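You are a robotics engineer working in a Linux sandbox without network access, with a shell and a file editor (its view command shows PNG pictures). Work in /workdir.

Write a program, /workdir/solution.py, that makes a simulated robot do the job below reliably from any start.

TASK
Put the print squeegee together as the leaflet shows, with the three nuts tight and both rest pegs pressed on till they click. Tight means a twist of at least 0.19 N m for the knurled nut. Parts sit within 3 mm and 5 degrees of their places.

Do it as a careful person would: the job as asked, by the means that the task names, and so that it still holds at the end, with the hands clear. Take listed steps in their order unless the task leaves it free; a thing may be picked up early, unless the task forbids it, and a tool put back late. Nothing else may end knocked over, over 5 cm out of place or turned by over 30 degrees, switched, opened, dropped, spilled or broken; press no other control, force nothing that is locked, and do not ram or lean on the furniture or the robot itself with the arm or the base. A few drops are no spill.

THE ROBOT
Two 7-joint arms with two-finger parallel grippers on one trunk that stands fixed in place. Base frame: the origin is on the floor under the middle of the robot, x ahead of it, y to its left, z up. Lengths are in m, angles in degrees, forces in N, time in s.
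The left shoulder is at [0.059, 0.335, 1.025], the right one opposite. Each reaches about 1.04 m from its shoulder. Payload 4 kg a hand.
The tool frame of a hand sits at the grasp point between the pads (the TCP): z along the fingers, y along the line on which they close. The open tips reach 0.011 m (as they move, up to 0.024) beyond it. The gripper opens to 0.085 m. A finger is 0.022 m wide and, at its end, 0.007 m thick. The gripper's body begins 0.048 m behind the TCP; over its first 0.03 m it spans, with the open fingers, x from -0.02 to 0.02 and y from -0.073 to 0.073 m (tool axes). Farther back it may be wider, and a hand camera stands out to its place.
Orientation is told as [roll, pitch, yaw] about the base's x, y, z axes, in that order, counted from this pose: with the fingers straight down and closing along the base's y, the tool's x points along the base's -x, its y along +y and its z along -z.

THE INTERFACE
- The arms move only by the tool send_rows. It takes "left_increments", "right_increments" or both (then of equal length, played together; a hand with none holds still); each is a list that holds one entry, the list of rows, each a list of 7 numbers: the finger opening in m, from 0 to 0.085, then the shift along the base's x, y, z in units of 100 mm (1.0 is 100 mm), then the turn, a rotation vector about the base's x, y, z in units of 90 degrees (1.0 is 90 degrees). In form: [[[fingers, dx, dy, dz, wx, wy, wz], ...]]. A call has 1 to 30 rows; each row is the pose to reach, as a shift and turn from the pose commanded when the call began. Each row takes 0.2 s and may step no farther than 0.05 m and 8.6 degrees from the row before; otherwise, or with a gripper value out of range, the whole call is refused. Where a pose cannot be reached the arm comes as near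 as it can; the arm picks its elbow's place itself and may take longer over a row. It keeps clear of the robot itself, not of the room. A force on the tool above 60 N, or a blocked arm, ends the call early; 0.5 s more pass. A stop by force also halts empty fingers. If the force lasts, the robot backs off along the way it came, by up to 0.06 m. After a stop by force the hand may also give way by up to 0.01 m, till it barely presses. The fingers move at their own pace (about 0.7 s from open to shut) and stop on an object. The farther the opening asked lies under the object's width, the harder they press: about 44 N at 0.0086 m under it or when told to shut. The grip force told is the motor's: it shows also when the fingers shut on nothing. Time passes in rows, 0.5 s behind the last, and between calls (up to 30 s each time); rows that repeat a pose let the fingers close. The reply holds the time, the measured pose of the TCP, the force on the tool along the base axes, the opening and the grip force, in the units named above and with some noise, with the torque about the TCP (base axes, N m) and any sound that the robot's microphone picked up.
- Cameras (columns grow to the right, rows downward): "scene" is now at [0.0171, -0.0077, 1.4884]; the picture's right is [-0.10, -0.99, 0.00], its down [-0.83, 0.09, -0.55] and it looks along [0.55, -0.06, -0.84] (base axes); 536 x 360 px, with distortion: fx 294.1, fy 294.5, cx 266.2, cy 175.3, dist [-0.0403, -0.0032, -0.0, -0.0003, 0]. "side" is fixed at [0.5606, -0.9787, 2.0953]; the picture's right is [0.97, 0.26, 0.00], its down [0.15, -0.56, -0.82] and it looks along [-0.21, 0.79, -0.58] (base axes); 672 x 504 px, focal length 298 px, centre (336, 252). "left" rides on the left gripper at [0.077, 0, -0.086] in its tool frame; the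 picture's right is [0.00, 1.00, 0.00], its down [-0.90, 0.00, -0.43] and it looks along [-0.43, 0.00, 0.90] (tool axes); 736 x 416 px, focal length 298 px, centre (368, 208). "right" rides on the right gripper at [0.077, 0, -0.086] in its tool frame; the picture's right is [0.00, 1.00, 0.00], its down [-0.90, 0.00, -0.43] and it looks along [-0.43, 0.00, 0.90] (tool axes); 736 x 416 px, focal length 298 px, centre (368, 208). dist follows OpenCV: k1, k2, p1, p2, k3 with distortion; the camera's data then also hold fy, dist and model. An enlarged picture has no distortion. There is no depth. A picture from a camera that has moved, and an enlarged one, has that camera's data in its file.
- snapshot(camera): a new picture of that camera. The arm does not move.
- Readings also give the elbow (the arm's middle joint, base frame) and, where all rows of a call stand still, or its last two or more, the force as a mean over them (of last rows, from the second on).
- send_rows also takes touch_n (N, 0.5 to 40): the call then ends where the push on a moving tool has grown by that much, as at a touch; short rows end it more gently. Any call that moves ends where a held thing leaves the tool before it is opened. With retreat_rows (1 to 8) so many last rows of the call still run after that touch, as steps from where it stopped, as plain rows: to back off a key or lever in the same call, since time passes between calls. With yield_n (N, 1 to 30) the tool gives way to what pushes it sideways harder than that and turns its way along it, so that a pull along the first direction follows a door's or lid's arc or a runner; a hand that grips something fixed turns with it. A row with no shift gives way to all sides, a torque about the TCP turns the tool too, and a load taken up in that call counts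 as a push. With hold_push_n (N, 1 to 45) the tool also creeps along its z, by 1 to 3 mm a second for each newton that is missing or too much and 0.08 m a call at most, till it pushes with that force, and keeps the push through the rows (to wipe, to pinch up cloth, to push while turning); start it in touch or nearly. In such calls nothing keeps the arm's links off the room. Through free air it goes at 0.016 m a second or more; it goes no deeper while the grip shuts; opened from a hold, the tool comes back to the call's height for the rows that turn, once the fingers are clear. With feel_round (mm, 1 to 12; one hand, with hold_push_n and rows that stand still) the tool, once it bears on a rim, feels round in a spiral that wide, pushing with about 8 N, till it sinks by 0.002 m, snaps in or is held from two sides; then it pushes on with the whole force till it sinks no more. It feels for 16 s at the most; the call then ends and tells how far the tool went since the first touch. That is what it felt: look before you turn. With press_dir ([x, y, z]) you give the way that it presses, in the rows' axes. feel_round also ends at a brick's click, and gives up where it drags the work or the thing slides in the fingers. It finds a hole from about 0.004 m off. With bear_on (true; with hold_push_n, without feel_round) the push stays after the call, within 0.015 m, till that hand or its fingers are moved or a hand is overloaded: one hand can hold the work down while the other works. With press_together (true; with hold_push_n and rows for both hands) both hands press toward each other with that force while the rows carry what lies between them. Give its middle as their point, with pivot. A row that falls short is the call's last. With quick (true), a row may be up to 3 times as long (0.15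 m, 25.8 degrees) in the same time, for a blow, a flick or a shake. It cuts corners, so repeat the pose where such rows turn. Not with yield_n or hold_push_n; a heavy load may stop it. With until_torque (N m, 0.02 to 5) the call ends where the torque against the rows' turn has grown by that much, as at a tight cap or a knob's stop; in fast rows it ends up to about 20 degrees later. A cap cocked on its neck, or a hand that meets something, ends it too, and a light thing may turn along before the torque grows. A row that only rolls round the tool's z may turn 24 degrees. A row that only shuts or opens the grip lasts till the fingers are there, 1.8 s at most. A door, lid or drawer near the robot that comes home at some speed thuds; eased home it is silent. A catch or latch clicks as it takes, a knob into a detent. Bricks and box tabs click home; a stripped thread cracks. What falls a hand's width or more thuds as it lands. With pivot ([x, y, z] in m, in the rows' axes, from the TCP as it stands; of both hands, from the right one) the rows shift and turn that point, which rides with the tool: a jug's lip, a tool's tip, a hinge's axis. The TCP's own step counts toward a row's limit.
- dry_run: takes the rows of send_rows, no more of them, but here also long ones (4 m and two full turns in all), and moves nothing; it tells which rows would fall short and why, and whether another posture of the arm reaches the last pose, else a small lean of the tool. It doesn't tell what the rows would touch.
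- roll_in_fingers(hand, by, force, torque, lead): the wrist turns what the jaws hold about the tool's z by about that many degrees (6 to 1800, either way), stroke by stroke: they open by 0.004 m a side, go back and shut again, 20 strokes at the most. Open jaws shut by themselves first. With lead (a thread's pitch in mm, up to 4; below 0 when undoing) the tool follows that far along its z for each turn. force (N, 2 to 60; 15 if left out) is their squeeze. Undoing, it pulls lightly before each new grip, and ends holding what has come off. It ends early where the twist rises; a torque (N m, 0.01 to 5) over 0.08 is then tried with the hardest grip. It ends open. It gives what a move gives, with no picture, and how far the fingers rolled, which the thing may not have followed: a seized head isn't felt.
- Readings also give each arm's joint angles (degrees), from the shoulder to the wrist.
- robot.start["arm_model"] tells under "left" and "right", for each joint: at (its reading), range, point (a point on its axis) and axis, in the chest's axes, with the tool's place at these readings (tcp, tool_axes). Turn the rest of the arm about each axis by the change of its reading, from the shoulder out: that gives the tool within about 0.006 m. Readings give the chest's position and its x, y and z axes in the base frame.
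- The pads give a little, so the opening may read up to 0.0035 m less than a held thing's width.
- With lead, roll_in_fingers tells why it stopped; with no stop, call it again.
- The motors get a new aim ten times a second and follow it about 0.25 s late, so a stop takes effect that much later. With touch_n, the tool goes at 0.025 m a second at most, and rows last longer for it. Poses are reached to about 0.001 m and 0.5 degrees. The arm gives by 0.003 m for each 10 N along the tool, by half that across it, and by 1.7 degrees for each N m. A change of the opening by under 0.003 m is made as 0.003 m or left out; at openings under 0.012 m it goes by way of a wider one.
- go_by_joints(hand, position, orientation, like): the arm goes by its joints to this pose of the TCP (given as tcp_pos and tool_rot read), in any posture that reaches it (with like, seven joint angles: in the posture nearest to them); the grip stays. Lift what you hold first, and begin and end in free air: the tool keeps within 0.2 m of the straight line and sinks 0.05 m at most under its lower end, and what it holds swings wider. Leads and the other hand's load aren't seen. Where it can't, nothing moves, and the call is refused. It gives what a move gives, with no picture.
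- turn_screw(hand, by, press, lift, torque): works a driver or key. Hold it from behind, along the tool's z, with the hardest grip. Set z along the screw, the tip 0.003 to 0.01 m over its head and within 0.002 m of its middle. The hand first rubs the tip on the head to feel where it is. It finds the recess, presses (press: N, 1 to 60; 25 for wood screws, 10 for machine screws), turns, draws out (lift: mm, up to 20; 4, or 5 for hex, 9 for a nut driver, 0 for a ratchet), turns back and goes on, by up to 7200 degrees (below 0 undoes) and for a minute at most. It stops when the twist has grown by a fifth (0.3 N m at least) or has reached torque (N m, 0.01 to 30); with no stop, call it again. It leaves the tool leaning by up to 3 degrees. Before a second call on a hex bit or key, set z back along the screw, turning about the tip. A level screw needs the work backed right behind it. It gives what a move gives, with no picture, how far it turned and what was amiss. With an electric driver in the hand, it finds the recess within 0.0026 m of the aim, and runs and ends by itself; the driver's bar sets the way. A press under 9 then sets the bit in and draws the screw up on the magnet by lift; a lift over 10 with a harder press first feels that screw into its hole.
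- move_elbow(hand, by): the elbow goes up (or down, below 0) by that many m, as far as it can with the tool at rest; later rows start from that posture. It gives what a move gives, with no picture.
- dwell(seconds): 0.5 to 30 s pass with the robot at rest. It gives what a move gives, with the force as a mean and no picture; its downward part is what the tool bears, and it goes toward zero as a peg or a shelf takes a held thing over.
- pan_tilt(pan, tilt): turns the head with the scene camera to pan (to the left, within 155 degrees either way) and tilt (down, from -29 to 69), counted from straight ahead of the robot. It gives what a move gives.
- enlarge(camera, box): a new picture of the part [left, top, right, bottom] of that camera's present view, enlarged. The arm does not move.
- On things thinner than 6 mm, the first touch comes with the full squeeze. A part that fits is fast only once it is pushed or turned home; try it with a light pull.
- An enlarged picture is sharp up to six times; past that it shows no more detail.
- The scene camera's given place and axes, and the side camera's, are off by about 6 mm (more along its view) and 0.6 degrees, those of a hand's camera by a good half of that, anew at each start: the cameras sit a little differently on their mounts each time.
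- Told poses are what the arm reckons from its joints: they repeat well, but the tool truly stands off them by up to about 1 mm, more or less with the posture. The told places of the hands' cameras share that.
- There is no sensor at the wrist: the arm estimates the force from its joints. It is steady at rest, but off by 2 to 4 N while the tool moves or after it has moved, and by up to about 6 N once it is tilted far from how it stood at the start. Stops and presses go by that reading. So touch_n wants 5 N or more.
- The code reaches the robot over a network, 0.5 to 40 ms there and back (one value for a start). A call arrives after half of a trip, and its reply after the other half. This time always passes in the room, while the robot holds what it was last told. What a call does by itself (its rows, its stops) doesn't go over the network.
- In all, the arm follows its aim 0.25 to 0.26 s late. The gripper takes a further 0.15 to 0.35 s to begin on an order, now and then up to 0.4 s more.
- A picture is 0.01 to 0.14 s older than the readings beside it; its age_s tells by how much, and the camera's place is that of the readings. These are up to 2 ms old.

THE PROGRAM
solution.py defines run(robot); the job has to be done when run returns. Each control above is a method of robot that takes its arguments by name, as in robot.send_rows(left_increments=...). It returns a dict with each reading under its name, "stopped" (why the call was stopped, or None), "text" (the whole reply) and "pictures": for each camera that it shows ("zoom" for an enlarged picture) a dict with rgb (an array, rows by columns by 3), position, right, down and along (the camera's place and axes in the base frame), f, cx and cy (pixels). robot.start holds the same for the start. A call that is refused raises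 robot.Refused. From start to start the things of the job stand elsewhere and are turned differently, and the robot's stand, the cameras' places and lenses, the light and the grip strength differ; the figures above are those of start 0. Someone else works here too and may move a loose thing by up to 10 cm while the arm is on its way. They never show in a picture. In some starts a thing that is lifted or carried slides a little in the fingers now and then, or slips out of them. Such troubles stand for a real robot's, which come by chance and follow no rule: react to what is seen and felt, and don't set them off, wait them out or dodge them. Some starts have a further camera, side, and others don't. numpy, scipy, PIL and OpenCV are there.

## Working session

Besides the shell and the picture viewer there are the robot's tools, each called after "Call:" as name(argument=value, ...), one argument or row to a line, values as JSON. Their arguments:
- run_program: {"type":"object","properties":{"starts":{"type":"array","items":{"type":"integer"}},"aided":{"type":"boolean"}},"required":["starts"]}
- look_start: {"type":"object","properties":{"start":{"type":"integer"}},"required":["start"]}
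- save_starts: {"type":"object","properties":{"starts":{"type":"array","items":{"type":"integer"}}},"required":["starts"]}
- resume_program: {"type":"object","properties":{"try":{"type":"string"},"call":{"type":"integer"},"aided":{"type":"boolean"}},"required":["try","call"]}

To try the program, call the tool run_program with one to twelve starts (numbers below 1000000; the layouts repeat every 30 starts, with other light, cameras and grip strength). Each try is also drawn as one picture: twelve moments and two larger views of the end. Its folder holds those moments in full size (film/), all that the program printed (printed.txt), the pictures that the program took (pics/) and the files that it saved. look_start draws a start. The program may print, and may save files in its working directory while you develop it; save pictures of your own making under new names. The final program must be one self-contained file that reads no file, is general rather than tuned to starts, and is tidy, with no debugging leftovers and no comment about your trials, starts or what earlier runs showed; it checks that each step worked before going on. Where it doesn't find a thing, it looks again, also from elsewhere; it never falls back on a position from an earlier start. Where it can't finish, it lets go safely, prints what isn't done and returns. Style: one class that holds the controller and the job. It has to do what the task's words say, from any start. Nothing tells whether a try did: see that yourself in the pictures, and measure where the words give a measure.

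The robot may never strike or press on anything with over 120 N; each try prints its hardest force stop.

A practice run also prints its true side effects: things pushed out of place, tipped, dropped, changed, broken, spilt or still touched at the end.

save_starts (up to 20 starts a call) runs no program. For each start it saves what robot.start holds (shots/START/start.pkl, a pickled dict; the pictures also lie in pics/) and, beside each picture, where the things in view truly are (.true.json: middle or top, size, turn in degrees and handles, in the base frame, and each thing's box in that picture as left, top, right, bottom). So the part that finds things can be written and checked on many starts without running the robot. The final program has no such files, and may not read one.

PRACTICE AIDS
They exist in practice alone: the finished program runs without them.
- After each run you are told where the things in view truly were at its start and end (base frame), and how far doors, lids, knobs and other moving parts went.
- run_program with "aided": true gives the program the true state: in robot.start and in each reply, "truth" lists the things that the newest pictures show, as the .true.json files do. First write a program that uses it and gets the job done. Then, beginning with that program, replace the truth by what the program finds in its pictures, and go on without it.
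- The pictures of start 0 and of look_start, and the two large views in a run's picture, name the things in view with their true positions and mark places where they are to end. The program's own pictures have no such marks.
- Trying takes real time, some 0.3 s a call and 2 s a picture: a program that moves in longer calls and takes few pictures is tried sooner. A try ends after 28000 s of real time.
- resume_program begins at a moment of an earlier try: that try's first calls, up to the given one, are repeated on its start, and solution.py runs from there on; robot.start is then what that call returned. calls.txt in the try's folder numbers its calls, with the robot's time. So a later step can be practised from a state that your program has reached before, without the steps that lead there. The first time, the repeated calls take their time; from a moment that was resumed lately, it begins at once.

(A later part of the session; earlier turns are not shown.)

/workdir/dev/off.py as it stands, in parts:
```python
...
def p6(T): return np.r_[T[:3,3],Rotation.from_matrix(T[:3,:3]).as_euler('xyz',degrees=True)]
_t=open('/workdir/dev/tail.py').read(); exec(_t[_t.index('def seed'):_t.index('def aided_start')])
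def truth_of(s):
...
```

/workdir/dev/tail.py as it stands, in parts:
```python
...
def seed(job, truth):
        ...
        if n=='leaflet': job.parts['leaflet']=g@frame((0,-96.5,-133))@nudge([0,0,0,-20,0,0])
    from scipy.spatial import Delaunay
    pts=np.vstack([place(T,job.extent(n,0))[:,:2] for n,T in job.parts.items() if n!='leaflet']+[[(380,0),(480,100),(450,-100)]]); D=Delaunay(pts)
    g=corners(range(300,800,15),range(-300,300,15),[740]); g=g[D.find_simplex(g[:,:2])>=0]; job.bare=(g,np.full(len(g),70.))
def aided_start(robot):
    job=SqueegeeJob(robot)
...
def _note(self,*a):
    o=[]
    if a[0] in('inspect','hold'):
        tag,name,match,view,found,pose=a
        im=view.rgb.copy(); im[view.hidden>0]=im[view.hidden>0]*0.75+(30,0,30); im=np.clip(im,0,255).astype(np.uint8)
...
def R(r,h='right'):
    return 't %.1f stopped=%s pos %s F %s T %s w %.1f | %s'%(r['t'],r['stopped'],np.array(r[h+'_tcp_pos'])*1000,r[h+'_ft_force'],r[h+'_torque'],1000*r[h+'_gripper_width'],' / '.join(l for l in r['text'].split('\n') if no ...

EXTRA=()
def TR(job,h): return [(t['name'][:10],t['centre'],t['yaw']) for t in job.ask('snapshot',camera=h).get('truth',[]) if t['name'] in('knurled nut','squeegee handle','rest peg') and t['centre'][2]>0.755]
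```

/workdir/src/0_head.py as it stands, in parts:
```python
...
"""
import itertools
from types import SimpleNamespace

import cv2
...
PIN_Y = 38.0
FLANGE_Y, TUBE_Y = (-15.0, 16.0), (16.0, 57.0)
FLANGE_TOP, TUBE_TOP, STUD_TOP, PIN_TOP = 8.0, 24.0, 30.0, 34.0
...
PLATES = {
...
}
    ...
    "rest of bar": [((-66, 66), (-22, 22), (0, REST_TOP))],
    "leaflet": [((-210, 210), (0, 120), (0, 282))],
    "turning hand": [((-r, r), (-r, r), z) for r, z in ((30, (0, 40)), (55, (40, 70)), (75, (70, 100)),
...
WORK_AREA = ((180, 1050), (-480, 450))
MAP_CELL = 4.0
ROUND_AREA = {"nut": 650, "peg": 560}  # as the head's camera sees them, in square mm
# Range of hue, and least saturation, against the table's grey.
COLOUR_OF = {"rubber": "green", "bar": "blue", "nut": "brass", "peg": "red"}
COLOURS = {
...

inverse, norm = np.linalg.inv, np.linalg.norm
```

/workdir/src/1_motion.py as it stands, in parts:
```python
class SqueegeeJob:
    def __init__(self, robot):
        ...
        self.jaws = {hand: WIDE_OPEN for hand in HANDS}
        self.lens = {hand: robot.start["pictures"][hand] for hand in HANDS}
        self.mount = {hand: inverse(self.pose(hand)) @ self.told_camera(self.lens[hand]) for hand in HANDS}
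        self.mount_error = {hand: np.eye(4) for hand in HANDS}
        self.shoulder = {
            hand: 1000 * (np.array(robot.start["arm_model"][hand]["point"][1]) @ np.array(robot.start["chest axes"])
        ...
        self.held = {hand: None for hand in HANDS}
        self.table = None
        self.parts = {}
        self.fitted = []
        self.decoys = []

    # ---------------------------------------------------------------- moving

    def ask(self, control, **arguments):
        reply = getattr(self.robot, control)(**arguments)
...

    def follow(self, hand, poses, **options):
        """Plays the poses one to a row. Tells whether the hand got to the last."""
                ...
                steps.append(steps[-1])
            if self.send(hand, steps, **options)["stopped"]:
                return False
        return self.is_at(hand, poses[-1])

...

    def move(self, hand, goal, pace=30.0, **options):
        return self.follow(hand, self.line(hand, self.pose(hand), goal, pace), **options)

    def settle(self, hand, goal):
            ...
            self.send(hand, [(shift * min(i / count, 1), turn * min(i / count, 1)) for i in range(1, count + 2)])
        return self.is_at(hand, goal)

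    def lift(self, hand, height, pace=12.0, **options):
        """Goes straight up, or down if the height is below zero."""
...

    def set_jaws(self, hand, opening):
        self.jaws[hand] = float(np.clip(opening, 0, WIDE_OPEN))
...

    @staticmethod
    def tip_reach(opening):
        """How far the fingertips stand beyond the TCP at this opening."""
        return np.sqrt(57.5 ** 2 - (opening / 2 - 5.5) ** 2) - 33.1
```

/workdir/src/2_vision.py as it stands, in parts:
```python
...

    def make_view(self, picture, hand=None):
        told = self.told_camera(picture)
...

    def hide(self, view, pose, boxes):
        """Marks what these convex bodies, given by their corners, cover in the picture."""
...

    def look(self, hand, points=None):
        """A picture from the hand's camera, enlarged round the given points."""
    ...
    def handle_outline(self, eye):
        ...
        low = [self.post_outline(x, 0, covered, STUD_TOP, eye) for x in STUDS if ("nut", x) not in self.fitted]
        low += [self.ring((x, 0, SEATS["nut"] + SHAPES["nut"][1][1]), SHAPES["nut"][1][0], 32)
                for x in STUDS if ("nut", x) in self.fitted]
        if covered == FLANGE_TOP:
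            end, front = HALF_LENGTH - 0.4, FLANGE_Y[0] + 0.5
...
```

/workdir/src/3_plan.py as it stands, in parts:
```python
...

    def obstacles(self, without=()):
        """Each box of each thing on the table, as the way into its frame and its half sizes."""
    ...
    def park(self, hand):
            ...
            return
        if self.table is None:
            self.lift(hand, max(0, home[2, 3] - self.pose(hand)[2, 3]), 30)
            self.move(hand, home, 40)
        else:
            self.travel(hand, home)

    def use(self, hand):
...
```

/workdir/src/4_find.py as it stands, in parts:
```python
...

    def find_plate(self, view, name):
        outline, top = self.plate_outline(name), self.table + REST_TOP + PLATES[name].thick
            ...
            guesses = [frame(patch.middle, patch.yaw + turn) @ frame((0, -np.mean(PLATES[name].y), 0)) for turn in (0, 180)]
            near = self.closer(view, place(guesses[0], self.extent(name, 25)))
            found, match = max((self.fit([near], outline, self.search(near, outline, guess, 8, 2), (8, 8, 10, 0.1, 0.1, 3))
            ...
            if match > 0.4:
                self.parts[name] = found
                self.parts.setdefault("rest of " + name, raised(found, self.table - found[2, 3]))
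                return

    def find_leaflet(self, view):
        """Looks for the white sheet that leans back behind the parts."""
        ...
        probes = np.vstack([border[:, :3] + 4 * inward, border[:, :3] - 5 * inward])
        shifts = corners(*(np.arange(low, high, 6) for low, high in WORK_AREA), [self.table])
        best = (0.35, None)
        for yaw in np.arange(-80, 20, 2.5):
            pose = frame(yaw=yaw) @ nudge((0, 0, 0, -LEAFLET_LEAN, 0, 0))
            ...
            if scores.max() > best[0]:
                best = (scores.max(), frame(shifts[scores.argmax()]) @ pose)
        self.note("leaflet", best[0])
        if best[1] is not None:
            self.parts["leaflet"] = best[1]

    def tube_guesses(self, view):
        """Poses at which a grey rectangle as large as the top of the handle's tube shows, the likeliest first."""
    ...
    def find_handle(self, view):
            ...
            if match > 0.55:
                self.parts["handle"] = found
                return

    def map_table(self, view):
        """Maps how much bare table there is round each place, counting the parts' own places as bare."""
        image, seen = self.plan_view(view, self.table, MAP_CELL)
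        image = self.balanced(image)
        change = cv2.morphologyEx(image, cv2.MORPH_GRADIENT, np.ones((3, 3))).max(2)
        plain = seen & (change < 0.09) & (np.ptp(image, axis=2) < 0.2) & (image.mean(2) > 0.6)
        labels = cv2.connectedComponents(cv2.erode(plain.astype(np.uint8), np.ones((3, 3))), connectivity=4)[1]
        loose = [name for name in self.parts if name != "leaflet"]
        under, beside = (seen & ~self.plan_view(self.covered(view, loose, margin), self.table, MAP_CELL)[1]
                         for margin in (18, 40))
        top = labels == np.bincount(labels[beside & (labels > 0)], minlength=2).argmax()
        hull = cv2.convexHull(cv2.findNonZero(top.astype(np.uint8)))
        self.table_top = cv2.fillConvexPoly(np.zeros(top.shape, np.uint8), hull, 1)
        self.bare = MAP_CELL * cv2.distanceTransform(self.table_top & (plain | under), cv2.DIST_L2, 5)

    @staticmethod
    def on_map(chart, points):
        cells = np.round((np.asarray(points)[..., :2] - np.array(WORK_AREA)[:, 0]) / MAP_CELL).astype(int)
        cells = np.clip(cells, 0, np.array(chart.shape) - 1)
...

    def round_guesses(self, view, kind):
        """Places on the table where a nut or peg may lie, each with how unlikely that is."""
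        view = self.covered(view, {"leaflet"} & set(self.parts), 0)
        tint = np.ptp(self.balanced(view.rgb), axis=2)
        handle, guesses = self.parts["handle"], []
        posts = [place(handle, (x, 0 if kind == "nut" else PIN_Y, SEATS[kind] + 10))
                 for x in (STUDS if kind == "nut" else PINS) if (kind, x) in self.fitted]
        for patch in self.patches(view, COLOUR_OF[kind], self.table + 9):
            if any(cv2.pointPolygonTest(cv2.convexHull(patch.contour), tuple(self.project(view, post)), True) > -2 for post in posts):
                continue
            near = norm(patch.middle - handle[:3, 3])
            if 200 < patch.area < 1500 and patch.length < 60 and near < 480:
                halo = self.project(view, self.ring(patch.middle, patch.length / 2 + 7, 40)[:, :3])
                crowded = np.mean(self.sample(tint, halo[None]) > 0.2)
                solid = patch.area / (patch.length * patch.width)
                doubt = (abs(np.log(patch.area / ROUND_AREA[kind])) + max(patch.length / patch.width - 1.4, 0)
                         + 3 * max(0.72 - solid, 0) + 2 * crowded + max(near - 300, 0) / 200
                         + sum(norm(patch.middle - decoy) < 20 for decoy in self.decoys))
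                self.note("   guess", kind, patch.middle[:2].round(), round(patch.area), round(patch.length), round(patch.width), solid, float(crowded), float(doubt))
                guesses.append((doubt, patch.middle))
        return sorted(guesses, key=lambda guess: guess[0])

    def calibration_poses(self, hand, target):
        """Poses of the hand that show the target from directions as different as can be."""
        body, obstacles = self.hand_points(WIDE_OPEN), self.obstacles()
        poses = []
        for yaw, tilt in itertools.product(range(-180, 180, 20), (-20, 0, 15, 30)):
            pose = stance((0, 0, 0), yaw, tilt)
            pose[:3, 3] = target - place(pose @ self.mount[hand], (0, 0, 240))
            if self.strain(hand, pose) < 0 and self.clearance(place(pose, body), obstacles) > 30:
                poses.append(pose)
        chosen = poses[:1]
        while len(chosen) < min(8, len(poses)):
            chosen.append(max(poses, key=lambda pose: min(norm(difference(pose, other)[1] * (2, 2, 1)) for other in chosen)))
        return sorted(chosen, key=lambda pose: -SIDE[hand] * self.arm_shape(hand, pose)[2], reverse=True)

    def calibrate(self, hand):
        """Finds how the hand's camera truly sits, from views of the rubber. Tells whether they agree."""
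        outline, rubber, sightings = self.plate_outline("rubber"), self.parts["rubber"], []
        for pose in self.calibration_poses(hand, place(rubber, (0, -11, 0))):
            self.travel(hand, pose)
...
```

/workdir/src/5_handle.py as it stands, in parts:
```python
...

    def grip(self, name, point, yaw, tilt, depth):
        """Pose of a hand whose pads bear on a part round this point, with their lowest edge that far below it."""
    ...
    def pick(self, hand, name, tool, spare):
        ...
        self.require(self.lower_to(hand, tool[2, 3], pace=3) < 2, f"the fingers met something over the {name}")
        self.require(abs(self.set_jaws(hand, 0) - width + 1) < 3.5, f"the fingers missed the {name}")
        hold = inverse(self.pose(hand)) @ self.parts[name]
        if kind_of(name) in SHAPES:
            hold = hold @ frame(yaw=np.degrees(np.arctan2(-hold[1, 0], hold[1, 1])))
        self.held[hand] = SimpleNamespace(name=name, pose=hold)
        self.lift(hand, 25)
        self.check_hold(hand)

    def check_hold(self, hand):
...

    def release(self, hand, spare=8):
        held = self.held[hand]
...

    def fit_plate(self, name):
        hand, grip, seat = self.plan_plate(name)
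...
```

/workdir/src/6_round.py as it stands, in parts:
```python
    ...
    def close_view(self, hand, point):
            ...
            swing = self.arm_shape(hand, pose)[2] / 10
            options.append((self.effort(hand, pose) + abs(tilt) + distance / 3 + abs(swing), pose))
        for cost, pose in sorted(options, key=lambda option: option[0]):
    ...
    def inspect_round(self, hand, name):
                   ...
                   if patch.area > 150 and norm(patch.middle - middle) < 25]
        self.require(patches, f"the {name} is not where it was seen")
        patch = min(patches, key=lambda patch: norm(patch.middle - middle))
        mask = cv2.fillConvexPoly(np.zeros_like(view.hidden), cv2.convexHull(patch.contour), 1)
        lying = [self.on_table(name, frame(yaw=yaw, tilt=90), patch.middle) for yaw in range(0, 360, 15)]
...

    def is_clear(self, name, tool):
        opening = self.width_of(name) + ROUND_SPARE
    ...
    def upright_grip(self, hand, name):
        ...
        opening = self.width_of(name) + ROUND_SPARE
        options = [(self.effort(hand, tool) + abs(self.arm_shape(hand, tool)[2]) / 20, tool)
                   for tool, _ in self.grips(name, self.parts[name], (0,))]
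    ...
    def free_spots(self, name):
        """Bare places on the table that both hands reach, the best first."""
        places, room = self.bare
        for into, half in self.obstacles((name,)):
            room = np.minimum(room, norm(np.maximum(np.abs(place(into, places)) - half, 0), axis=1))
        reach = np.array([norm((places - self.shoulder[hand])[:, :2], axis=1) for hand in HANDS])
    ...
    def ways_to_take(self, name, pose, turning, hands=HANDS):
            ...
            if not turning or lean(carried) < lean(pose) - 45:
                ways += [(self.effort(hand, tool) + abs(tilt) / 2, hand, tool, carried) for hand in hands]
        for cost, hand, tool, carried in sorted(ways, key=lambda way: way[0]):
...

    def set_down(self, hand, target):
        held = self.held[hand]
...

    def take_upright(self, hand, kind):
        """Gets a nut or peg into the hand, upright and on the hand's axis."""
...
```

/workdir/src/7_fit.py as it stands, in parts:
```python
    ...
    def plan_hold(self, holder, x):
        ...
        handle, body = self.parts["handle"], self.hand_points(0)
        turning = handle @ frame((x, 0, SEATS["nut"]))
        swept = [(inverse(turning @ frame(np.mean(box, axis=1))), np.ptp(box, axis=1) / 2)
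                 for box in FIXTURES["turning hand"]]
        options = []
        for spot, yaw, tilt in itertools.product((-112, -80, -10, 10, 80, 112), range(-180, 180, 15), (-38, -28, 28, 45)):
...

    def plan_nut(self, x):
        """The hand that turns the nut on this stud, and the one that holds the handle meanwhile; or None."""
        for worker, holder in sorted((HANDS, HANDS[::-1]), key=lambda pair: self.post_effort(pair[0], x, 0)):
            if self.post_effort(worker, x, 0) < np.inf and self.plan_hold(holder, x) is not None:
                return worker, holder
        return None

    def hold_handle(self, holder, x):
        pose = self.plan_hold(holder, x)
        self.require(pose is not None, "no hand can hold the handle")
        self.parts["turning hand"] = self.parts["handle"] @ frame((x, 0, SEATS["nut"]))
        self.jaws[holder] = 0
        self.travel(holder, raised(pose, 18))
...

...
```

View /workdir/pics/m.png

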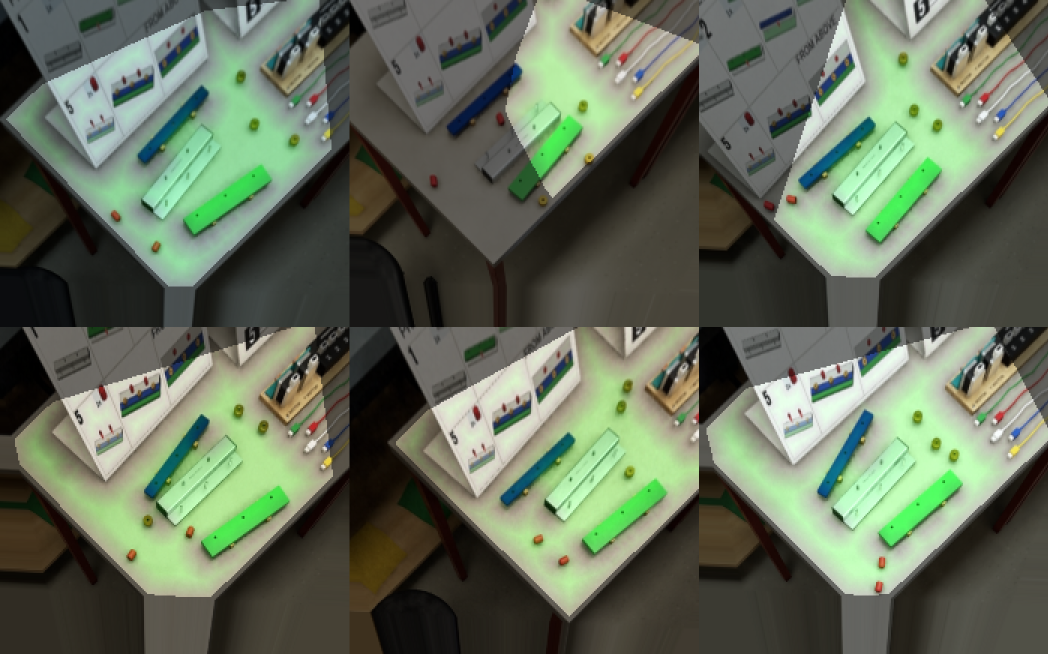

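```bash
cd /workdir && python3 - <<'EOF'
def sub(p,*pairs):
    s=open(p).read()
    for a,b in pairs:
        assert s.count(a)>=1,(p,a); s=s.replace(a,b)
    open(p,'w').write(s)
def between(p,a,b,new):
    s=open(p).read(); i=s.index(a); k=s.index(b,i) if b else len(s); open(p,'w').write(s[:i]+new+s[k:])

sub('src/0_head.py',('"leaflet": [((-210, 210), (0, 120), (0, 282))]','"leaflet": [((-216, 216), (-6, 120), (0, 288))]'),
 ('import itertools\n','import itertools\nfrom functools import partial\n'),
 ('MAP_CELL = 4.0\n','MAP_CELL = 4.0\nPITCH = 1.0\nTIGHT_TORQUE = 0.25\n'))
between('src/1_motion.py','        self.lens = {','        self.shoulder','''        self.lens = dict(robot.start["pictures"])
        self.mount = {hand: inverse(self.pose(hand)) @ self.told_camera(self.lens[hand]) for hand in HANDS}
        self.mount_error = {camera: np.eye(4) for camera in self.lens}
''')
sub('src/1_motion.py',('''        self.table = None
        self.parts = {}
        self.fitted = []
        self.decoys = []
''','''        self.table = self.table_top = self.bare = self.clutter = None
        self.parts = {}
        self.decoys = []
        self.fitted = set()
        self.done = set()
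'''),
('''    def ask(self, control''','''    @staticmethod
    def require(condition, trouble):
        if not condition:
            raise RuntimeError(trouble)

    def ask(self, control'''),
('''            if self.send(hand, steps, **options)["stopped"]:
                return False
''','''            stopped = self.send(hand, steps)["stopped"]
            self.require(not stopped, f"the {hand} arm was stopped on its way: {stopped}")
'''),
('def follow(self, hand, poses, **options)','def follow(self, hand, poses)'),
('''pace=30.0, **options):
        return self.follow(hand, self.line(hand, self.pose(hand), goal, pace), **options)''','''pace=30.0):
        return self.follow(hand, self.line(hand, self.pose(hand), goal, pace))'''),
('''        return self.is_at(hand, goal)

    def lift''','''        self.require(self.is_at(hand, goal), f"the {hand} arm does not reach its aim")

    def lift'''),
('''    def set_jaws''','''    def unwind(self, hand):
        """Rolls the wrist back from near its stop."""
        angle = self.now[hand + "_joint angles"][6]
        if abs(angle) > 110:
            by = SIDE[hand] * (angle - np.sign(angle) * 60)
            self.send(hand, [((0, 0, 0), (0, 0, by * min(i / 8, 1))) for i in range(1, 10)])

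    def set_jaws'''))

between('src/2_vision.py','    def make_view','    def hide','''    def make_view(self, picture, camera):
        told = self.told_camera(picture)
        return SimpleNamespace(
            source=camera,
            rgb=cv2.GaussianBlur(picture["rgb"].astype(np.float32), (0, 0), 0.7),
            told=told,
            camera=told @ self.mount_error[camera],
            f=picture["f"],
            centre=np.array([picture["cx"], picture["cy"]]) - 0.5,
            hidden=np.zeros(picture["rgb"].shape[:2], np.uint8),
        )

    def expected_view(self, camera, pose):
        """The whole view, without a picture, of a camera whose carrier is at this pose."""
        lens = self.lens[camera]
        return SimpleNamespace(camera=pose @ self.mount[camera] @ self.mount_error[camera], f=lens["f"],
                               centre=np.array([lens["cx"], lens["cy"]]) - 0.5,
                               hidden=np.zeros(lens["rgb"].shape[:2], np.uint8))

''')
between('src/2_vision.py','    def look(','    @staticmethod\n    def project','''    def look(self, camera, points=None):
        """A picture taken at rest and enlarged round the given points."""
        self.ask("dwell", seconds=0.5)
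        whole = self.expected_view(camera, self.pose(camera) if camera in HANDS else np.eye(4))
        size = np.array(whole.hidden.shape[::-1])
        pixels = np.clip(self.project(whole, points), 0, size) if points is not None else np.outer((0, 1), size)
        half = size / 2 * max(np.max(np.ptp(pixels, axis=0) / size), 1 / 6)
        middle = np.clip((pixels.min(0) + pixels.max(0)) / 2, half, size - half)
        box = [int(round(v)) for v in (*(middle - half), *(middle + half))]
        view = self.make_view(self.ask("enlarge", camera=camera, box=box)["pictures"]["zoom"], camera)
        if camera in HANDS:
            self.hide(view, self.pose(camera), self.finger_boxes(self.opening(camera)))
        return view

''')
between('src/2_vision.py','        low += [self.ring((x, 0, SEATS','        if covered == FLANGE_TOP','''        for kind, x in self.done - set(PLATES):
            foot = (x, 0 if kind == "nut" else PIN_Y, SEATS[kind])
            pieces.append(self.silhouette(self.turned(SHAPES[kind], foot), eye, 2.5))
        if "bar" in self.fitted:
            pieces += [self.edge((-HALF_LENGTH, y, covered), (HALF_LENGTH, y, covered), 12) for y in PLATES["bar"].y]
''')
sub('src/2_vision.py',('''        for kind, x in self.done - set(PLATES):''','''        for kind, x in sorted(self.done - set(PLATES)):'''))

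sub('src/3_plan.py',('''        if self.table is None:
            self.lift(hand, max(0, home[2, 3] - self.pose(hand)[2, 3]), 30)
            self.move(hand, home, 40)
        else:
            self.travel(hand, home)
''','''        if self.table is None or not self.travel(hand, home):
            self.lift(hand, max(0, home[2, 3] - self.pose(hand)[2, 3]), 30)
            self.move(hand, home, 40)
'''))

p='src/4_find.py'
sub(p,('self.closer(view, ','self.look(view.source, '),
('''                self.parts.setdefault("rest of " + name, raised(found, self.table - found[2, 3]))
''','''                if name not in self.handled:
                    self.parts["rest of " + name] = raised(found, self.table - found[2, 3])
'''),
('''shifts = corners(*(np.arange(low, high, 6) for low, high in WORK_AREA), [self.table])''','''shifts = corners(np.arange(500, 1000, 6), np.arange(-350, 400, 6), [self.table])'''),
('np.arange(-80, 20, 2.5)','np.arange(-75, 76, 2.5)'),
('''(scores.max(), frame(shifts''','''(scores.max(), frame(shifts'''))
sub('src/1_motion.py',('        self.decoys = []\n','        self.decoys = []\n        self.handled = set()\n'))
between(p,'    def map_table','    @staticmethod\n    def on_map','''    def map_table(self, view):
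        """Maps how much bare table there is round each place, counting the parts' own places as bare."""
        view = self.covered(view, {"leaflet"} & set(self.parts), 0)
        image, seen = self.plan_view(view, self.table, MAP_CELL)
        image = self.balanced(image)
        change = cv2.morphologyEx(image, cv2.MORPH_GRADIENT, np.ones((3, 3))).max(2)
        plain = seen & (change < 0.09) & (np.ptp(image, axis=2) < 0.2) & (image.mean(2) > 0.6)
        labels = cv2.connectedComponents(cv2.erode(plain.astype(np.uint8), np.ones((3, 3))), connectivity=4)[1]
        under, beside = (seen & ~self.plan_view(self.covered(view, names, margin), self.table, MAP_CELL)[1]
                         for names, margin in ((set(self.parts) - {"leaflet"}, 18), (["handle"], 45)))
        top = np.isin(labels, labels[beside & (labels > 0)]) | beside
        hull = cv2.convexHull(cv2.findNonZero(top.astype(np.uint8)))
        self.table_top = cv2.fillConvexPoly(np.zeros(top.shape, np.uint8), hull, 1)
        self.bare = MAP_CELL * cv2.distanceTransform(self.table_top & (plain | under), cv2.DIST_L2, 5)
        taken = (self.table_top & seen & ~plain & ~under).astype(np.uint8)
        self.clutter = cv2.morphologyEx(taken, cv2.MORPH_CLOSE, np.ones((9, 9)))

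''')
between(p,'    def round_guesses','    def calibration_poses','''    def round_guesses(self, view, kind):
        """Places where a loose nut or peg may lie, each with how unlikely that is."""
        view = self.covered(view, {"leaflet"} & set(self.parts), 0)
        tint = np.ptp(self.balanced(view.rgb), axis=2)
        handle, guesses = self.parts["handle"], []
        for x, y in POSTS[kind]:
            if (kind, x) in self.fitted:
                self.hide(view, handle @ frame((x, y, SEATS[kind])), [self.extent(kind, 3)])
        for patch in self.patches(view, COLOUR_OF[kind], self.table + 9):
            distance = norm(patch.middle - handle[:3, 3])
            if 200 < patch.area < 1500 and patch.length < 60 and distance < 480:
                halo = self.project(view, self.ring(patch.middle, patch.length / 2 + 7, 40)[:, :3])
                crowded = np.mean(self.sample(tint, halo[None]) > 0.2)
                solid = patch.area / (patch.length * patch.width)
                doubt = (abs(np.log(patch.area / ROUND_AREA[kind])) + max(patch.length / patch.width - 1.4, 0)
                         + 3 * max(0.7 - solid, 0) + 1.5 * crowded + max(distance - 300, 0) / 200
                         + sum(norm(patch.middle - decoy) < 20 for decoy in self.decoys))
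                self.note("   guess", kind, patch.middle[:2].round(), round(patch.area), round(patch.length), round(patch.width), solid, float(crowded), float(doubt))
                guesses.append((doubt, patch.middle))
        return guesses

    def overviews(self):
        """Pictures of the work area: from the head, then from each hand held high over it."""
        for hand in HANDS:
            self.park(hand)
        if "scene" not in self.mount:
            self.ask("pan_tilt", pan=-3, tilt=50)
            self.lens["scene"] = self.ask("snapshot", camera="scene")["pictures"]["scene"]
            self.mount["scene"] = self.told_camera(self.lens["scene"])
        level = self.table or self.mount["scene"][2, 3] - 750
        yield self.look("scene", corners((260, 980), (-330, 330), [level]))
        for hand, (x, y) in itertools.product(HANDS[::-1], ((400, 120), (620, 200))):
            self.use(hand)
            self.jaws[hand] = WIDE_OPEN
            self.move(hand, stance((x, SIDE[hand] * y, self.shoulder[hand][2] + 40), 0, 5), 40)
            yield self.look(hand)

    def survey(self):
        """Finds the handle, the leaflet and all parts that are still loose."""
        plates = [name for name in PLATES if name not in self.fitted]
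        wanted = {kind: sum((kind, x) not in self.fitted for x, _ in POSTS[kind]) for kind in SHAPES}
        guesses, found = {kind: [] for kind in SHAPES}, set()
        for view in self.overviews():
            if self.table is None and not self.find_table(view):
                continue
            for name, find in (("leaflet", self.find_leaflet), ("handle", self.find_handle),
                               *((name, partial(self.find_plate, name)) for name in plates)):
                if name not in found and find(view):
                    found.add(name)
            if "handle" not in found:
                continue
            self.parts = {name: pose for name, pose in self.parts.items() if kind_of(name) not in SHAPES}
            for kind in SHAPES:
                guesses[kind] = sorted(guesses[kind] + self.round_guesses(view, kind), key=lambda guess: guess[0])
                chosen = []
                for doubt, middle in guesses[kind]:
                    if doubt < 2.5 and len(chosen) < wanted[kind] and all(norm(middle - other) > 19 for other in chosen):
                        self.parts[f"{kind} {len(chosen) + 1}"] = self.on_table(kind, frame(tilt=90 * (kind == "peg")), middle)
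                        chosen.append(middle)
                        if len(chosen) == wanted[kind] and doubt < 1.2:
                            found.add(kind)
            if self.bare is None:
                self.map_table(view)
            if found >= {"leaflet", "handle", *plates, *(kind for kind in SHAPES if wanted[kind])}:
                break
        self.note("survey", found, {n: p[:3, 3].round().tolist() for n, p in self.parts.items()})
        for name in ("handle", *plates):
            self.require(name in found, f"the {name} is nowhere to be seen")

''')
sub(p,('def find_plate(self, view, name):','def find_plate(self, name, view):'),
('''raised(found, self.table - found[2, 3])
                return
''','''raised(found, self.table - found[2, 3])
                return True
        return False
'''),
('''            self.parts["leaflet"] = best[1]
''','''            self.parts["leaflet"] = best[1]
        return best[1] is not None
'''),
('''                self.parts["handle"] = found
                return
''','''                self.parts["handle"] = found
                return True
        return False
'''))
open(p,'a').write('''    def prepare(self):
        """Looks round, and sets the three cameras right by the rubber."""
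        self.survey()
        for hand in HANDS:
            if hand not in self.calibrated:
                self.use(hand)
                self.require(self.calibrate(hand), f"the {hand} camera's views of the rubber do not agree")
                self.calibrated.add(hand)
        rubber = self.parts["rubber"]
        self.table = rubber[2, 3] - REST_TOP - PLATES["rubber"].thick
        view = next(self.overviews())
        if self.find_plate("rubber", view) and norm(self.parts["rubber"][:3, 3] - rubber[:3, 3]) < 35:
            seen = frame(self.parts["rubber"][:3, 3], heading(self.parts["rubber"]))
            self.mount_error["scene"] = inverse(view.told) @ frame(rubber[:3, 3] - seen[:3, 3]) @ view.camera
        self.bare = None
        self.survey()

''')
sub(p,('''            seen = frame(self.parts["rubber"][:3, 3], heading(self.parts["rubber"]))
            self.mount_error["scene"] = inverse(view.told) @ frame(rubber[:3, 3] - seen[:3, 3]) @ view.camera
''','''            error = frame(rubber[:3, 3] - self.parts["rubber"][:3, 3])
            self.mount_error["scene"] = inverse(view.told) @ error @ view.camera
'''))
sub('src/1_motion.py',('        self.decoys = []\n','        self.calibrated = set()\n        self.decoys = []\n'))
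sub('src/0_head.py',('FLANGE_Y, TUBE_Y','POSTS = {"nut": [(x, 0.0) for x in STUDS], "peg": [(x, PIN_Y) for x in PINS]}\nFLANGE_Y, TUBE_Y'))

p='src/5_handle.py'
between(p,'    @staticmethod\n    def require','    def grip(','''    def width_of(self, name):
        kind = kind_of(name)
        if kind == "handle":
            return TUBE_Y[1] - (PLATES["bar"].y[0] if "bar" in self.fitted else TUBE_Y[0])
        return np.ptp(PLATES[kind].y) if kind in PLATES else 2 * SHAPES[kind][1][0]

''')
sub(p,('''        hold = inverse(self.pose(hand)) @ self.parts[name]
        if kind_of(name) in SHAPES:
            hold = hold @ frame(yaw=np.degrees(np.arctan2(-hold[1, 0], hold[1, 1])))
        self.held[hand] = SimpleNamespace(name=name, pose=hold)
''','''        if kind_of(name) in SHAPES:
            jaw_line = self.pose(hand)[:3, 1] @ self.parts[name][:3, :3]
            self.parts[name] = self.parts[name] @ frame(yaw=np.degrees(np.arctan2(-jaw_line[0], jaw_line[1])))
        self.held[hand] = SimpleNamespace(name=name, pose=inverse(self.pose(hand)) @ self.parts[name])
        self.handled.add(name)
'''),
('''        self.require(abs(self.set_jaws(hand, 0) - width + 1) < 3.5, f"the fingers missed the {name}")
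''','''        if abs(self.set_jaws(hand, 0) - width + 1) > 3.5:
            self.set_jaws(hand, max(self.opening(hand), width) + 8)
            raise RuntimeError(f"the fingers missed the {name}")
        self.note("gripped", name, self.opening(hand), self.now[hand + "_finger_force"])
'''),
('''    def release(self''','''    def set_down(self, hand, target, measure=True):
        """Sets the held part down at this pose, and lets go once it bears on something."""
        held = self.held[hand]
        self.travel(hand, raised(target @ inverse(held.pose), 20))
        if measure:
            self.measure_hold(hand)
        tool = target @ inverse(held.pose)
        self.settle(hand, raised(tool, 10))
        gap = self.lower_to(hand, tool[2, 3] - 9, 6, 1.5) - 9
        self.note("set down", gap)
        self.check_hold(hand)
        self.require(abs(gap) < 5 or not measure, f"the {held.name} did not meet the table")
        self.release(hand)

    def press_on(self, hand, point, yaw, force):
        """Presses on a point with the shut fingertips. Returns how far above the point they came to rest."""
        tool = stance(point + (0, 0, self.tip_reach(0)), yaw)
        self.jaws[hand] = 0
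        self.travel(hand, raised(tool, 22))
        self.settle(hand, raised(tool, 22))
        self.lower_to(hand, tool[2, 3] - 4, 7)
        reply = self.send(hand, [((0, 0, 0), (0, 0, 0))] * 8, hold_push_n=force)
        gap = self.pose(hand)[2, 3] - tool[2, 3]
        self.note("pressed", gap, self.now[hand + "_ft_force"], reply.get("heard"))
        self.lift(hand, 35)
        return gap

    def release(self'''))
between(p,'    def fit_plate',None,'''    def lay_plate(self, name):
        """Takes the plate, lowers it till the studs are well into its holes, and lets it slide down them."""
        hand, grip, seat = self.plan_plate(name)
        self.note("plan", name, hand, p6(grip @ FINGERS_DOWN))
        self.use(hand)
        self.jaws[hand] = WIDE_OPEN
        self.inspect(hand, name, self.parts[name] @ grip)
        self.pick(hand, name, self.parts[name] @ grip, 14)
        self.measure_hold(hand)

        def lowest():
            tool = self.parts["handle"] @ seat @ inverse(self.held[hand].pose)
            return raised(tool, self.parts["handle"][2, 3] + TUBE_TOP + 1 - self.tip_height(tool, self.width_of(name)))

        for _ in range(4):
            self.inspect(hand, "handle", lowest())
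            self.travel(hand, raised(lowest(), 14))
            self.measure_hold(hand)
            tool = lowest()
            self.settle(hand, raised(tool, 12))
            self.note("aim", difference(self.pose(hand), raised(tool, 12)))
            self.lower_to(hand, tool[2, 3], pace=1.5)
            self.check_hold(hand)
            underside = (self.pose(hand) @ self.held[hand].pose)[2, 3] - PLATES[name].thick
            self.note("in by", self.parts["handle"][2, 3] + STUD_TOP - underside)
            if underside < self.parts["handle"][2, 3] + STUD_TOP - 2.8:
                self.release(hand)
                self.fitted.add(name)
                self.parts[name] = self.parts["handle"] @ frame((0, 0, PLATES[name].seat), heading(seat))
                return hand, tool
            self.lift(hand, 20)
        raise RuntimeError(f"the {name} does not go over the studs")

    def fit_plate(self, name):
        hand, tool = self.lay_plate(name)
        plate = PLATES[name]
        try:
            for _ in range(3):
                self.inspect(hand, name, tool, 4)
                ends = place(inverse(self.parts["handle"]) @ self.parts[name], [(x, 0, 0) for x in STUDS[::2]])
                self.note("seat", ends.round(1).tolist())
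                off = np.abs(ends) - (STUDS[2], 0, plate.seat)
                self.require(np.abs(off[:, :2]).max() < 2.5, f"the {name} is not on the studs")
                if off[:, 2].max() < 2.5:
                    del self.parts[name]
                    return
                point = place(self.parts["handle"], (ends[off[:, 2].argmax(), 0] / 2, -4, plate.seat))
                presser = min(HANDS, key=lambda other: self.effort(other, stance(point, heading(tool))) + 20 * (other != hand))
                self.use(presser)
                self.press_on(presser, point, heading(tool), 15)
                self.use(hand)
            raise RuntimeError(f"the {name} sticks on the studs")
        except RuntimeError:
            self.fitted.remove(name)
            raise

''')

p='src/6_round.py'
between(p,'    def set_down','    def take_upright','')
sub(p,('''        places, room = self.bare
        for into, half in self.obstacles((name,)):
''','''        places = corners(*(np.arange(low, high, 12) for low, high in WORK_AREA), [self.table])
        room = self.on_map(self.bare, places)
        for into, half in self.obstacles((name,)) + self.as_obstacles(self.parts["handle"], [FOOTPRINT]):
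'''),
('''        self.require(patches, f"the {name} is not where it was seen")
''','''        self.require(patches, f"the {name} is not where it was seen")
        self.decoys.append(middle)
'''),
('''        self.parts[name] = found

    def grips''','''        self.decoys.pop()
        self.parts[name] = found

    def grips'''),
('''    def is_clear''','''    def crowding(self, pose):
        """Grows with how much of the hand is over things on the table whose shape is not known."""
        body = place(pose, corners((-40, 0, 50, 100), (-70, 0, 70), (0, -50, -100, -150)))
        return 60 * self.on_map(self.clutter, body).mean()

    def is_clear'''),
('ways += [(self.effort(hand, tool) + abs(tilt) / 2, hand, tool, carried) for hand in hands]','''cost = abs(tilt) / 2 + self.crowding(tool)
                ways += [(cost + self.effort(hand, tool), hand, tool, carried) for hand in hands]'''),
('options = [(self.effort(hand, tool) + abs(self.arm_shape(hand, tool)[2]) / 20, tool)','options = [(self.effort(hand, tool) + self.crowding(tool) + abs(self.arm_shape(hand, tool)[2]) / 20, tool)'),
('self.effort(hand, pose) + abs(tilt) + distance / 3','self.effort(hand, pose) + self.crowding(pose) + abs(tilt) + distance / 3'))
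open(p,'a').write('''    def clear_the_way(self):
        """Moves nuts and pegs that the rubber would cover, or would keep the fingers from."""
        footprint = self.as_obstacles(self.parts["handle"], [FOOTPRINT])
        for name in [name for name in self.parts if kind_of(name) in SHAPES]:
            middle = self.middle(name, self.parts[name])
            beside_rubber = place(inverse(self.parts["handle"]), middle)[1] < FLANGE_Y[1]
            if beside_rubber and self.clearance(middle[None], footprint) < (20 if lean(self.parts[name]) < 20 else 33):
                self.shift(name)

''')
sub('src/0_head.py',('inverse, norm =','FOOTPRINT = corners((-HALF_LENGTH, HALF_LENGTH), (PLATES["rubber"].y[0], TUBE_Y[1]), (0, TUBE_TOP))\ninverse, norm ='))
between('src/3_plan.py','    def obstacles(self','    @staticmethod\n    def clearance','''    @staticmethod
    def as_obstacles(pose, boxes):
        """Each box of a thing at this pose, as the way into the box's frame and its half sizes."""
        return [(inverse(pose @ frame(box.mean(0))), np.ptp(box, axis=0) / 2) for box in boxes]

    def obstacles(self, without=()):
        carried = [held.name for held in self.held.values() if held]
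        return [obstacle for name, pose in self.parts.items() if name not in without and name not in carried
                for obstacle in self.as_obstacles(pose, self.part_boxes(name))]

''')

p='src/7_fit.py'
sub(p,('''        turning = handle @ frame((x, 0, SEATS["nut"]))
        swept = [(inverse(turning @ frame(np.mean(box, axis=1))), np.ptp(box, axis=1) / 2)
                 for box in FIXTURES["turning hand"]]
''','''        swept = self.as_obstacles(handle @ frame((x, 0, SEATS["nut"])), self.part_boxes("turning hand"))
'''))
between(p,'    def plan_nut','    def hold_handle','''    def plan_nut(self, x):
        """The hand that turns the nut on this stud, and the one that holds the handle meanwhile."""
        for worker, holder in sorted((HANDS, HANDS[::-1]), key=lambda pair: self.post_effort(pair[0], x, 0)):
            if self.post_effort(worker, x, 0) < np.inf and self.plan_hold(holder, x) is not None:
                return worker, holder
        raise RuntimeError("the hands have no room at the stud")

    def height_on_post(self, hand, kind, x, y, near):
        """How far above its seat the nut or peg on this post sits."""
        focus = corners((x - 16, x + 16), (y - 16, y + 16), (SEATS[kind], SEATS[kind] + 28))
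        self.jaws[hand] = WIDE_OPEN
        self.inspect(hand, "handle", near, focus=focus)
        handle, outline = self.parts["handle"], self.outline_of(kind)
        view = self.look(hand, place(handle, focus))
        seats = [handle @ frame((x, y, SEATS[kind] + height)) for height in (0, 3, 6, 9)]
        found, match = max((self.fit([view], outline, seat, (0.3, 0.3, 3, 0, 0, 0)) for seat in seats),
                           key=lambda fit: fit[1])
        self.note("inspect", kind, match, view, found, seats[0])
        if match < 0.6:
            self.fitted.remove((kind, x))
            raise RuntimeError(f"the {kind} did not stay on")
        return found[2, 3] - seats[0][2, 3]

''')
between(p,'    def fit_nut',None,'''    def roll(self, hand, by, **options):
        """Turns the nut between the fingers. Tells whether its twist rose to the torque asked for."""
        reply = self.ask("roll_in_fingers", hand=hand, by=by, lead=PITCH, **options)
        self.note("roll", by, options, R(reply, hand), self.now[hand + "_joint angles"], TR(self, hand))
        self.jaws[hand] = self.opening(hand)
        return "twist" in (reply["stopped"] or ""), reply.get("fingers rolled", 0)

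    def start_nut(self, hand, x):
        """Sets a nut on the stud and gives it the first turn."""
        name = self.take_upright(hand, "nut")
        for _ in range(3):
            on_stud = self.bring_over(hand, x, 0, STUD_TOP, 100) + self.parts["handle"][2, 3] + STUD_TOP
            gap = self.lower_to(hand, on_stud - 8, 6, 1) - 8
            self.note("on stud", gap, self.now[hand + "_ft_force"])
            self.check_hold(hand)
            if abs(gap) < 3:
                self.held[hand] = None
                del self.parts[name]
                self.fitted.add(("nut", x))
                self.roll(hand, 360)
                self.lift(hand, 30)
                self.unwind(hand)
                return
            self.lift(hand, 20)
        raise RuntimeError("the nut does not find the stud")

    def fit_nut(self, x):
        worker, holder = self.plan_nut(x)
        if ("nut", x) not in self.fitted:
            self.start_nut(worker, x)
        self.use(worker)

        def round_nut(height):
            top = place(self.parts["handle"], (x, 0, SEATS["nut"] + height + SHAPES["nut"][-1][1]))
            return self.grip("nut", top, heading(self.upright_pose(worker, top, 100)), 0, STANDING_GRIP["nut"] - 1)

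        height = self.height_on_post(worker, "nut", x, 0, round_nut(5))
        tool = round_nut(max(height, 0))
        self.jaws[worker] = self.width_of("nut") + ROUND_SPARE
        self.travel(worker, raised(tool, 20))
        self.settle(worker, raised(tool, 20))
        self.require(self.lower_to(worker, tool[2, 3], pace=3) < 2, "the fingers met something over the nut")
        self.hold_handle(holder, x)
        left, tight = 360 * (height / PITCH + 2.5), False
        while left > 30 and not tight:
            tight, rolled = self.roll(worker, int(min(left, 1080)), torque=TIGHT_TORQUE)
            left -= max(rolled, 120)
        if tight:
            self.roll(worker, 25, torque=1.3 * TIGHT_TORQUE)
        self.lift(holder, 30)
        self.lift(worker, 30)
        self.park(holder)
        del self.parts["turning hand"]
        self.unwind(worker)
        self.require(self.height_on_post(worker, "nut", x, 0, tool) < 2, "the nut is not down on the bar")
        self.require(tight, "the nut does not come tight")

    def push_peg(self, hand, x):
        """Slides a peg over the pin and pushes it down."""
        name = self.take_upright(hand, "peg")
        for _ in range(3):
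            seated = self.bring_over(hand, x, PIN_Y, PIN_TOP, 0) + self.parts["handle"][2, 3] + SEATS["peg"]
            gap = self.lower_to(hand, seated - 4, 7, 1) - 4
            self.note("on pin", gap)
            self.check_hold(hand)
            if -2.5 < gap < 7:
                reply = self.lift(hand, -gap - 6, 1, touch_n=24)
                self.note("pushed", self.pose(hand)[2, 3] - seated, self.now[hand + "_ft_force"], reply.get("heard"))
                self.lift(hand, 4)
                self.release(hand)
                del self.parts[name]
                self.fitted.add(("peg", x))
                return
            self.lift(hand, 20)
        raise RuntimeError("the peg does not find the pin")

    def fit_peg(self, x):
        hand = min(HANDS, key=lambda hand: self.post_effort(hand, x, PIN_Y))
        if ("peg", x) not in self.fitted:
            self.push_peg(hand, x)
        self.use(hand)
        top = (x, PIN_Y, SEATS["peg"] + SHAPES["peg"][-1][1])
        near = self.upright_pose(hand, place(self.parts["handle"], top), 0)
        self.height_on_post(hand, "peg", x, PIN_Y, near)
        gap = self.press_on(hand, place(self.parts["handle"], top), heading(near), 38)
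        self.require(abs(gap) < 2, "the peg is not home")

''')
EOF
cat > src/8_job.py <<'EOF'
    # ---------------------------------------------------------------- the job

    def reach_needed(self, handle):
        """How far from the nearer shoulder the farthest stud or pin of a handle at this pose is."""
        posts = place(handle, [(x, y, 0) for kind in POSTS for x, y in POSTS[kind]])[:, :2]
        return np.min([norm(posts - self.shoulder[hand][:2], axis=1) for hand in HANDS], axis=0).max()

    def has_headroom(self, handle):
        if "leaflet" not in self.parts:
            return True
        sweep = np.vstack([self.ring((x, 0, z), 102, 24)[:, :3] for x in STUDS for z in (125, 220)])
        return self.clearance(place(handle, sweep), self.as_obstacles(self.parts["leaflet"], self.part_boxes("leaflet"))) > 5

    def places_for_handle(self):
        """Free poses for the handle at which the hands reach all its studs and pins, the nearest first."""
        handle, obstacles, body = self.parts["handle"], self.obstacles(("handle",)), self.skin(FOOTPRINT, 10)
        moves = corners(np.arange(-240, 121, 10), np.arange(-200, 201, 10), (0, -10, 10, -20, 20))
        for x, y, yaw in moves[np.argsort(norm(moves * (1, 1, 2), axis=1))]:
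            pose = frame((x, y, 0)) @ handle @ frame(yaw=yaw)
            if self.reach_needed(pose) < 698 and self.on_map(self.bare, place(pose, body)).min() > 10:
                if self.clearance(place(pose, body), obstacles) > 10 and self.has_headroom(pose):
                    yield pose

    def draw_handle_near(self):
        """Moves the handle if it lies where the hands can't work on all of it."""
        if self.reach_needed(self.parts["handle"]) < 707 and self.has_headroom(self.parts["handle"]):
            return
        width, depth = self.width_of("handle"), 6 if self.fitted else 13
        for target in itertools.islice(self.places_for_handle(), 20):
            options = []
            for hand, x, yaw, tilt in itertools.product(HANDS, (-22, 22), (0, 180), (0, -12, 12, 24)):
                grip = self.grip("handle", (x, TUBE_Y[1] - width / 2, TUBE_TOP), yaw, tilt, depth)
                tools = (self.parts["handle"] @ grip, target @ grip)
                if min(self.room_at(tool, width + 12, ("handle",)) for tool in tools) > 2:
                    options.append((sum(self.effort(hand, tool) for tool in tools) + abs(tilt), hand, grip))
            cost, hand, grip = min(options, key=lambda option: option[0], default=(np.inf, None, None))
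            if cost < np.inf:
                self.note("draw handle", hand, p6(self.parts["handle"]), p6(target))
                self.use(hand)
                self.jaws[hand] = WIDE_OPEN
                self.inspect(hand, "handle", self.parts["handle"] @ grip)
                self.pick(hand, "handle", self.parts["handle"] @ grip, 12)
                self.set_down(hand, target, measure=False)
                self.inspect(hand, "handle", target @ grip)
                return
        raise RuntimeError("there is no better place for the handle")

    def let_go(self):
        """Lifts both hands off the work, and puts back whatever they hold."""
        for hand in HANDS:
            if self.table is not None and self.pose(hand)[2, 3] < self.table + 90:
                self.lift(hand, 30)
                self.unwind(hand)
        for hand in HANDS:
            if self.held[hand]:
                self.check_hold(hand)
                self.set_down(hand, self.parts[self.held[hand].name], measure=False)
        for hand in sorted(HANDS, key=lambda hand: self.pose(hand)[2, 2], reverse=True):
            self.park(hand)
            self.parts.pop("turning hand", None)

    def attempt(self, action):
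        try:
            action()
        except (RuntimeError, self.robot.Refused) as trouble:
            print("Setback:", trouble)
            self.note("SETBACK", str(trouble), traceback.format_exc().splitlines()[3:-2:3][-3:])
            return False
        return True

    def work_at(self, step, action):
        """Does one step of the leaflet; after a setback, looks round afresh and tries again."""
        def again():
            self.let_go()
            self.survey()

        for tries in range(8):
            if tries and not self.attempt(again):
                continue
            if self.attempt(action):
                self.done.add(step)
                return True
        return False

    def fit_part(self, step):
        if step == "rubber":
            self.clear_the_way()
        self.draw_handle_near()
        if step in PLATES:
            self.fit_plate(step)
        else:
            {"nut": self.fit_nut, "peg": self.fit_peg}[step[0]](step[1])

    def run(self):
        steps = [*PLATES, *((kind, x) for kind in POSTS for x, _ in POSTS[kind])]
        if any(self.attempt(self.prepare) for _ in range(4)):
            for step in steps:
                self.note("STEP", step if step in PLATES else list(step))
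                if not self.work_at(step, partial(self.fit_part, step)):
                    break
        any(self.attempt(self.let_go) for _ in range(3))
        missing = [step if step in PLATES else f"{step[0]} at {step[1]:+.0f} mm" for step in steps if step not in self.done]
        print("Not done: " + ", ".join(missing) if missing else "The squeegee is put together.")


def run(robot):
    SqueegeeJob(robot).run()
EOF
python3 - <<'EOF'
p='/workdir/dev/tail.py'; s=open(p).read()
a=s.index("    from scipy.spatial import Delaunay"); b=s.index("def aided_start")
s=s[:a]+"    job.bare=np.full((218,233),70.,np.float32); job.clutter=np.zeros((218,233),np.uint8); xs,ys=np.meshgrid(np.arange(180,1050,4),np.arange(-480,450,4),indexing='ij'); job.bare=np.clip((xs-320-abs(ys))*0.707,0,70)\n"+s[b:]
s=s.replace("def TR(job,h): return [","def TR(job,h): return '' if 'truth' not in job.now else [")
s=s.replace("for l in r['text'].split('\\n') if not l.startswith(('left_','right_','t:','chest','head'))","for l in r['text'].split('\\n') if not l.startswith(('left','right','t:','chest','head','stopped'))")
s=s.replace("o=[]\n    if a[0] in('inspect','hold'):","o=[]\n    if a[0]=='STEP': save(self,'step%d.pkl'%len(self.done))\n    if a[0] in('inspect','hold'):")
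open(p,'w').write(s)
EOF
echo "" > dev/full.py; dev/mk.sh dev/full.py && cat > dev/t3.py <<'EOF'
exec(open('/workdir/dev/off.py').read())
import time
for s in range(20):
    j=seeded(s); t=time.time(); r=j.reach_needed(j.parts['handle'])
    if r>700 or not j.has_headroom(j.parts['handle']): print(s,round(r),j.has_headroom(j.parts['handle']),p6(j.parts['handle']),p6(next(j.places_for_handle())),time.time()-t)
EOF
python3 dev/t3.py
```

```text
Traceback (most recent call last):
  File "/workdir/dev/t3.py", line 5, in <module>
    if r>700 or not j.has_headroom(j.parts['handle']): print(s,round(r),j.has_headroom(j.parts['handle']),p6(j.parts['handle']),p6(next(j.places_for_handle())),time.time()-t)
                                                                                                                                   ~~~~^^^^^^^^^^^^^^^^^^^^^^^
StopIteration
```

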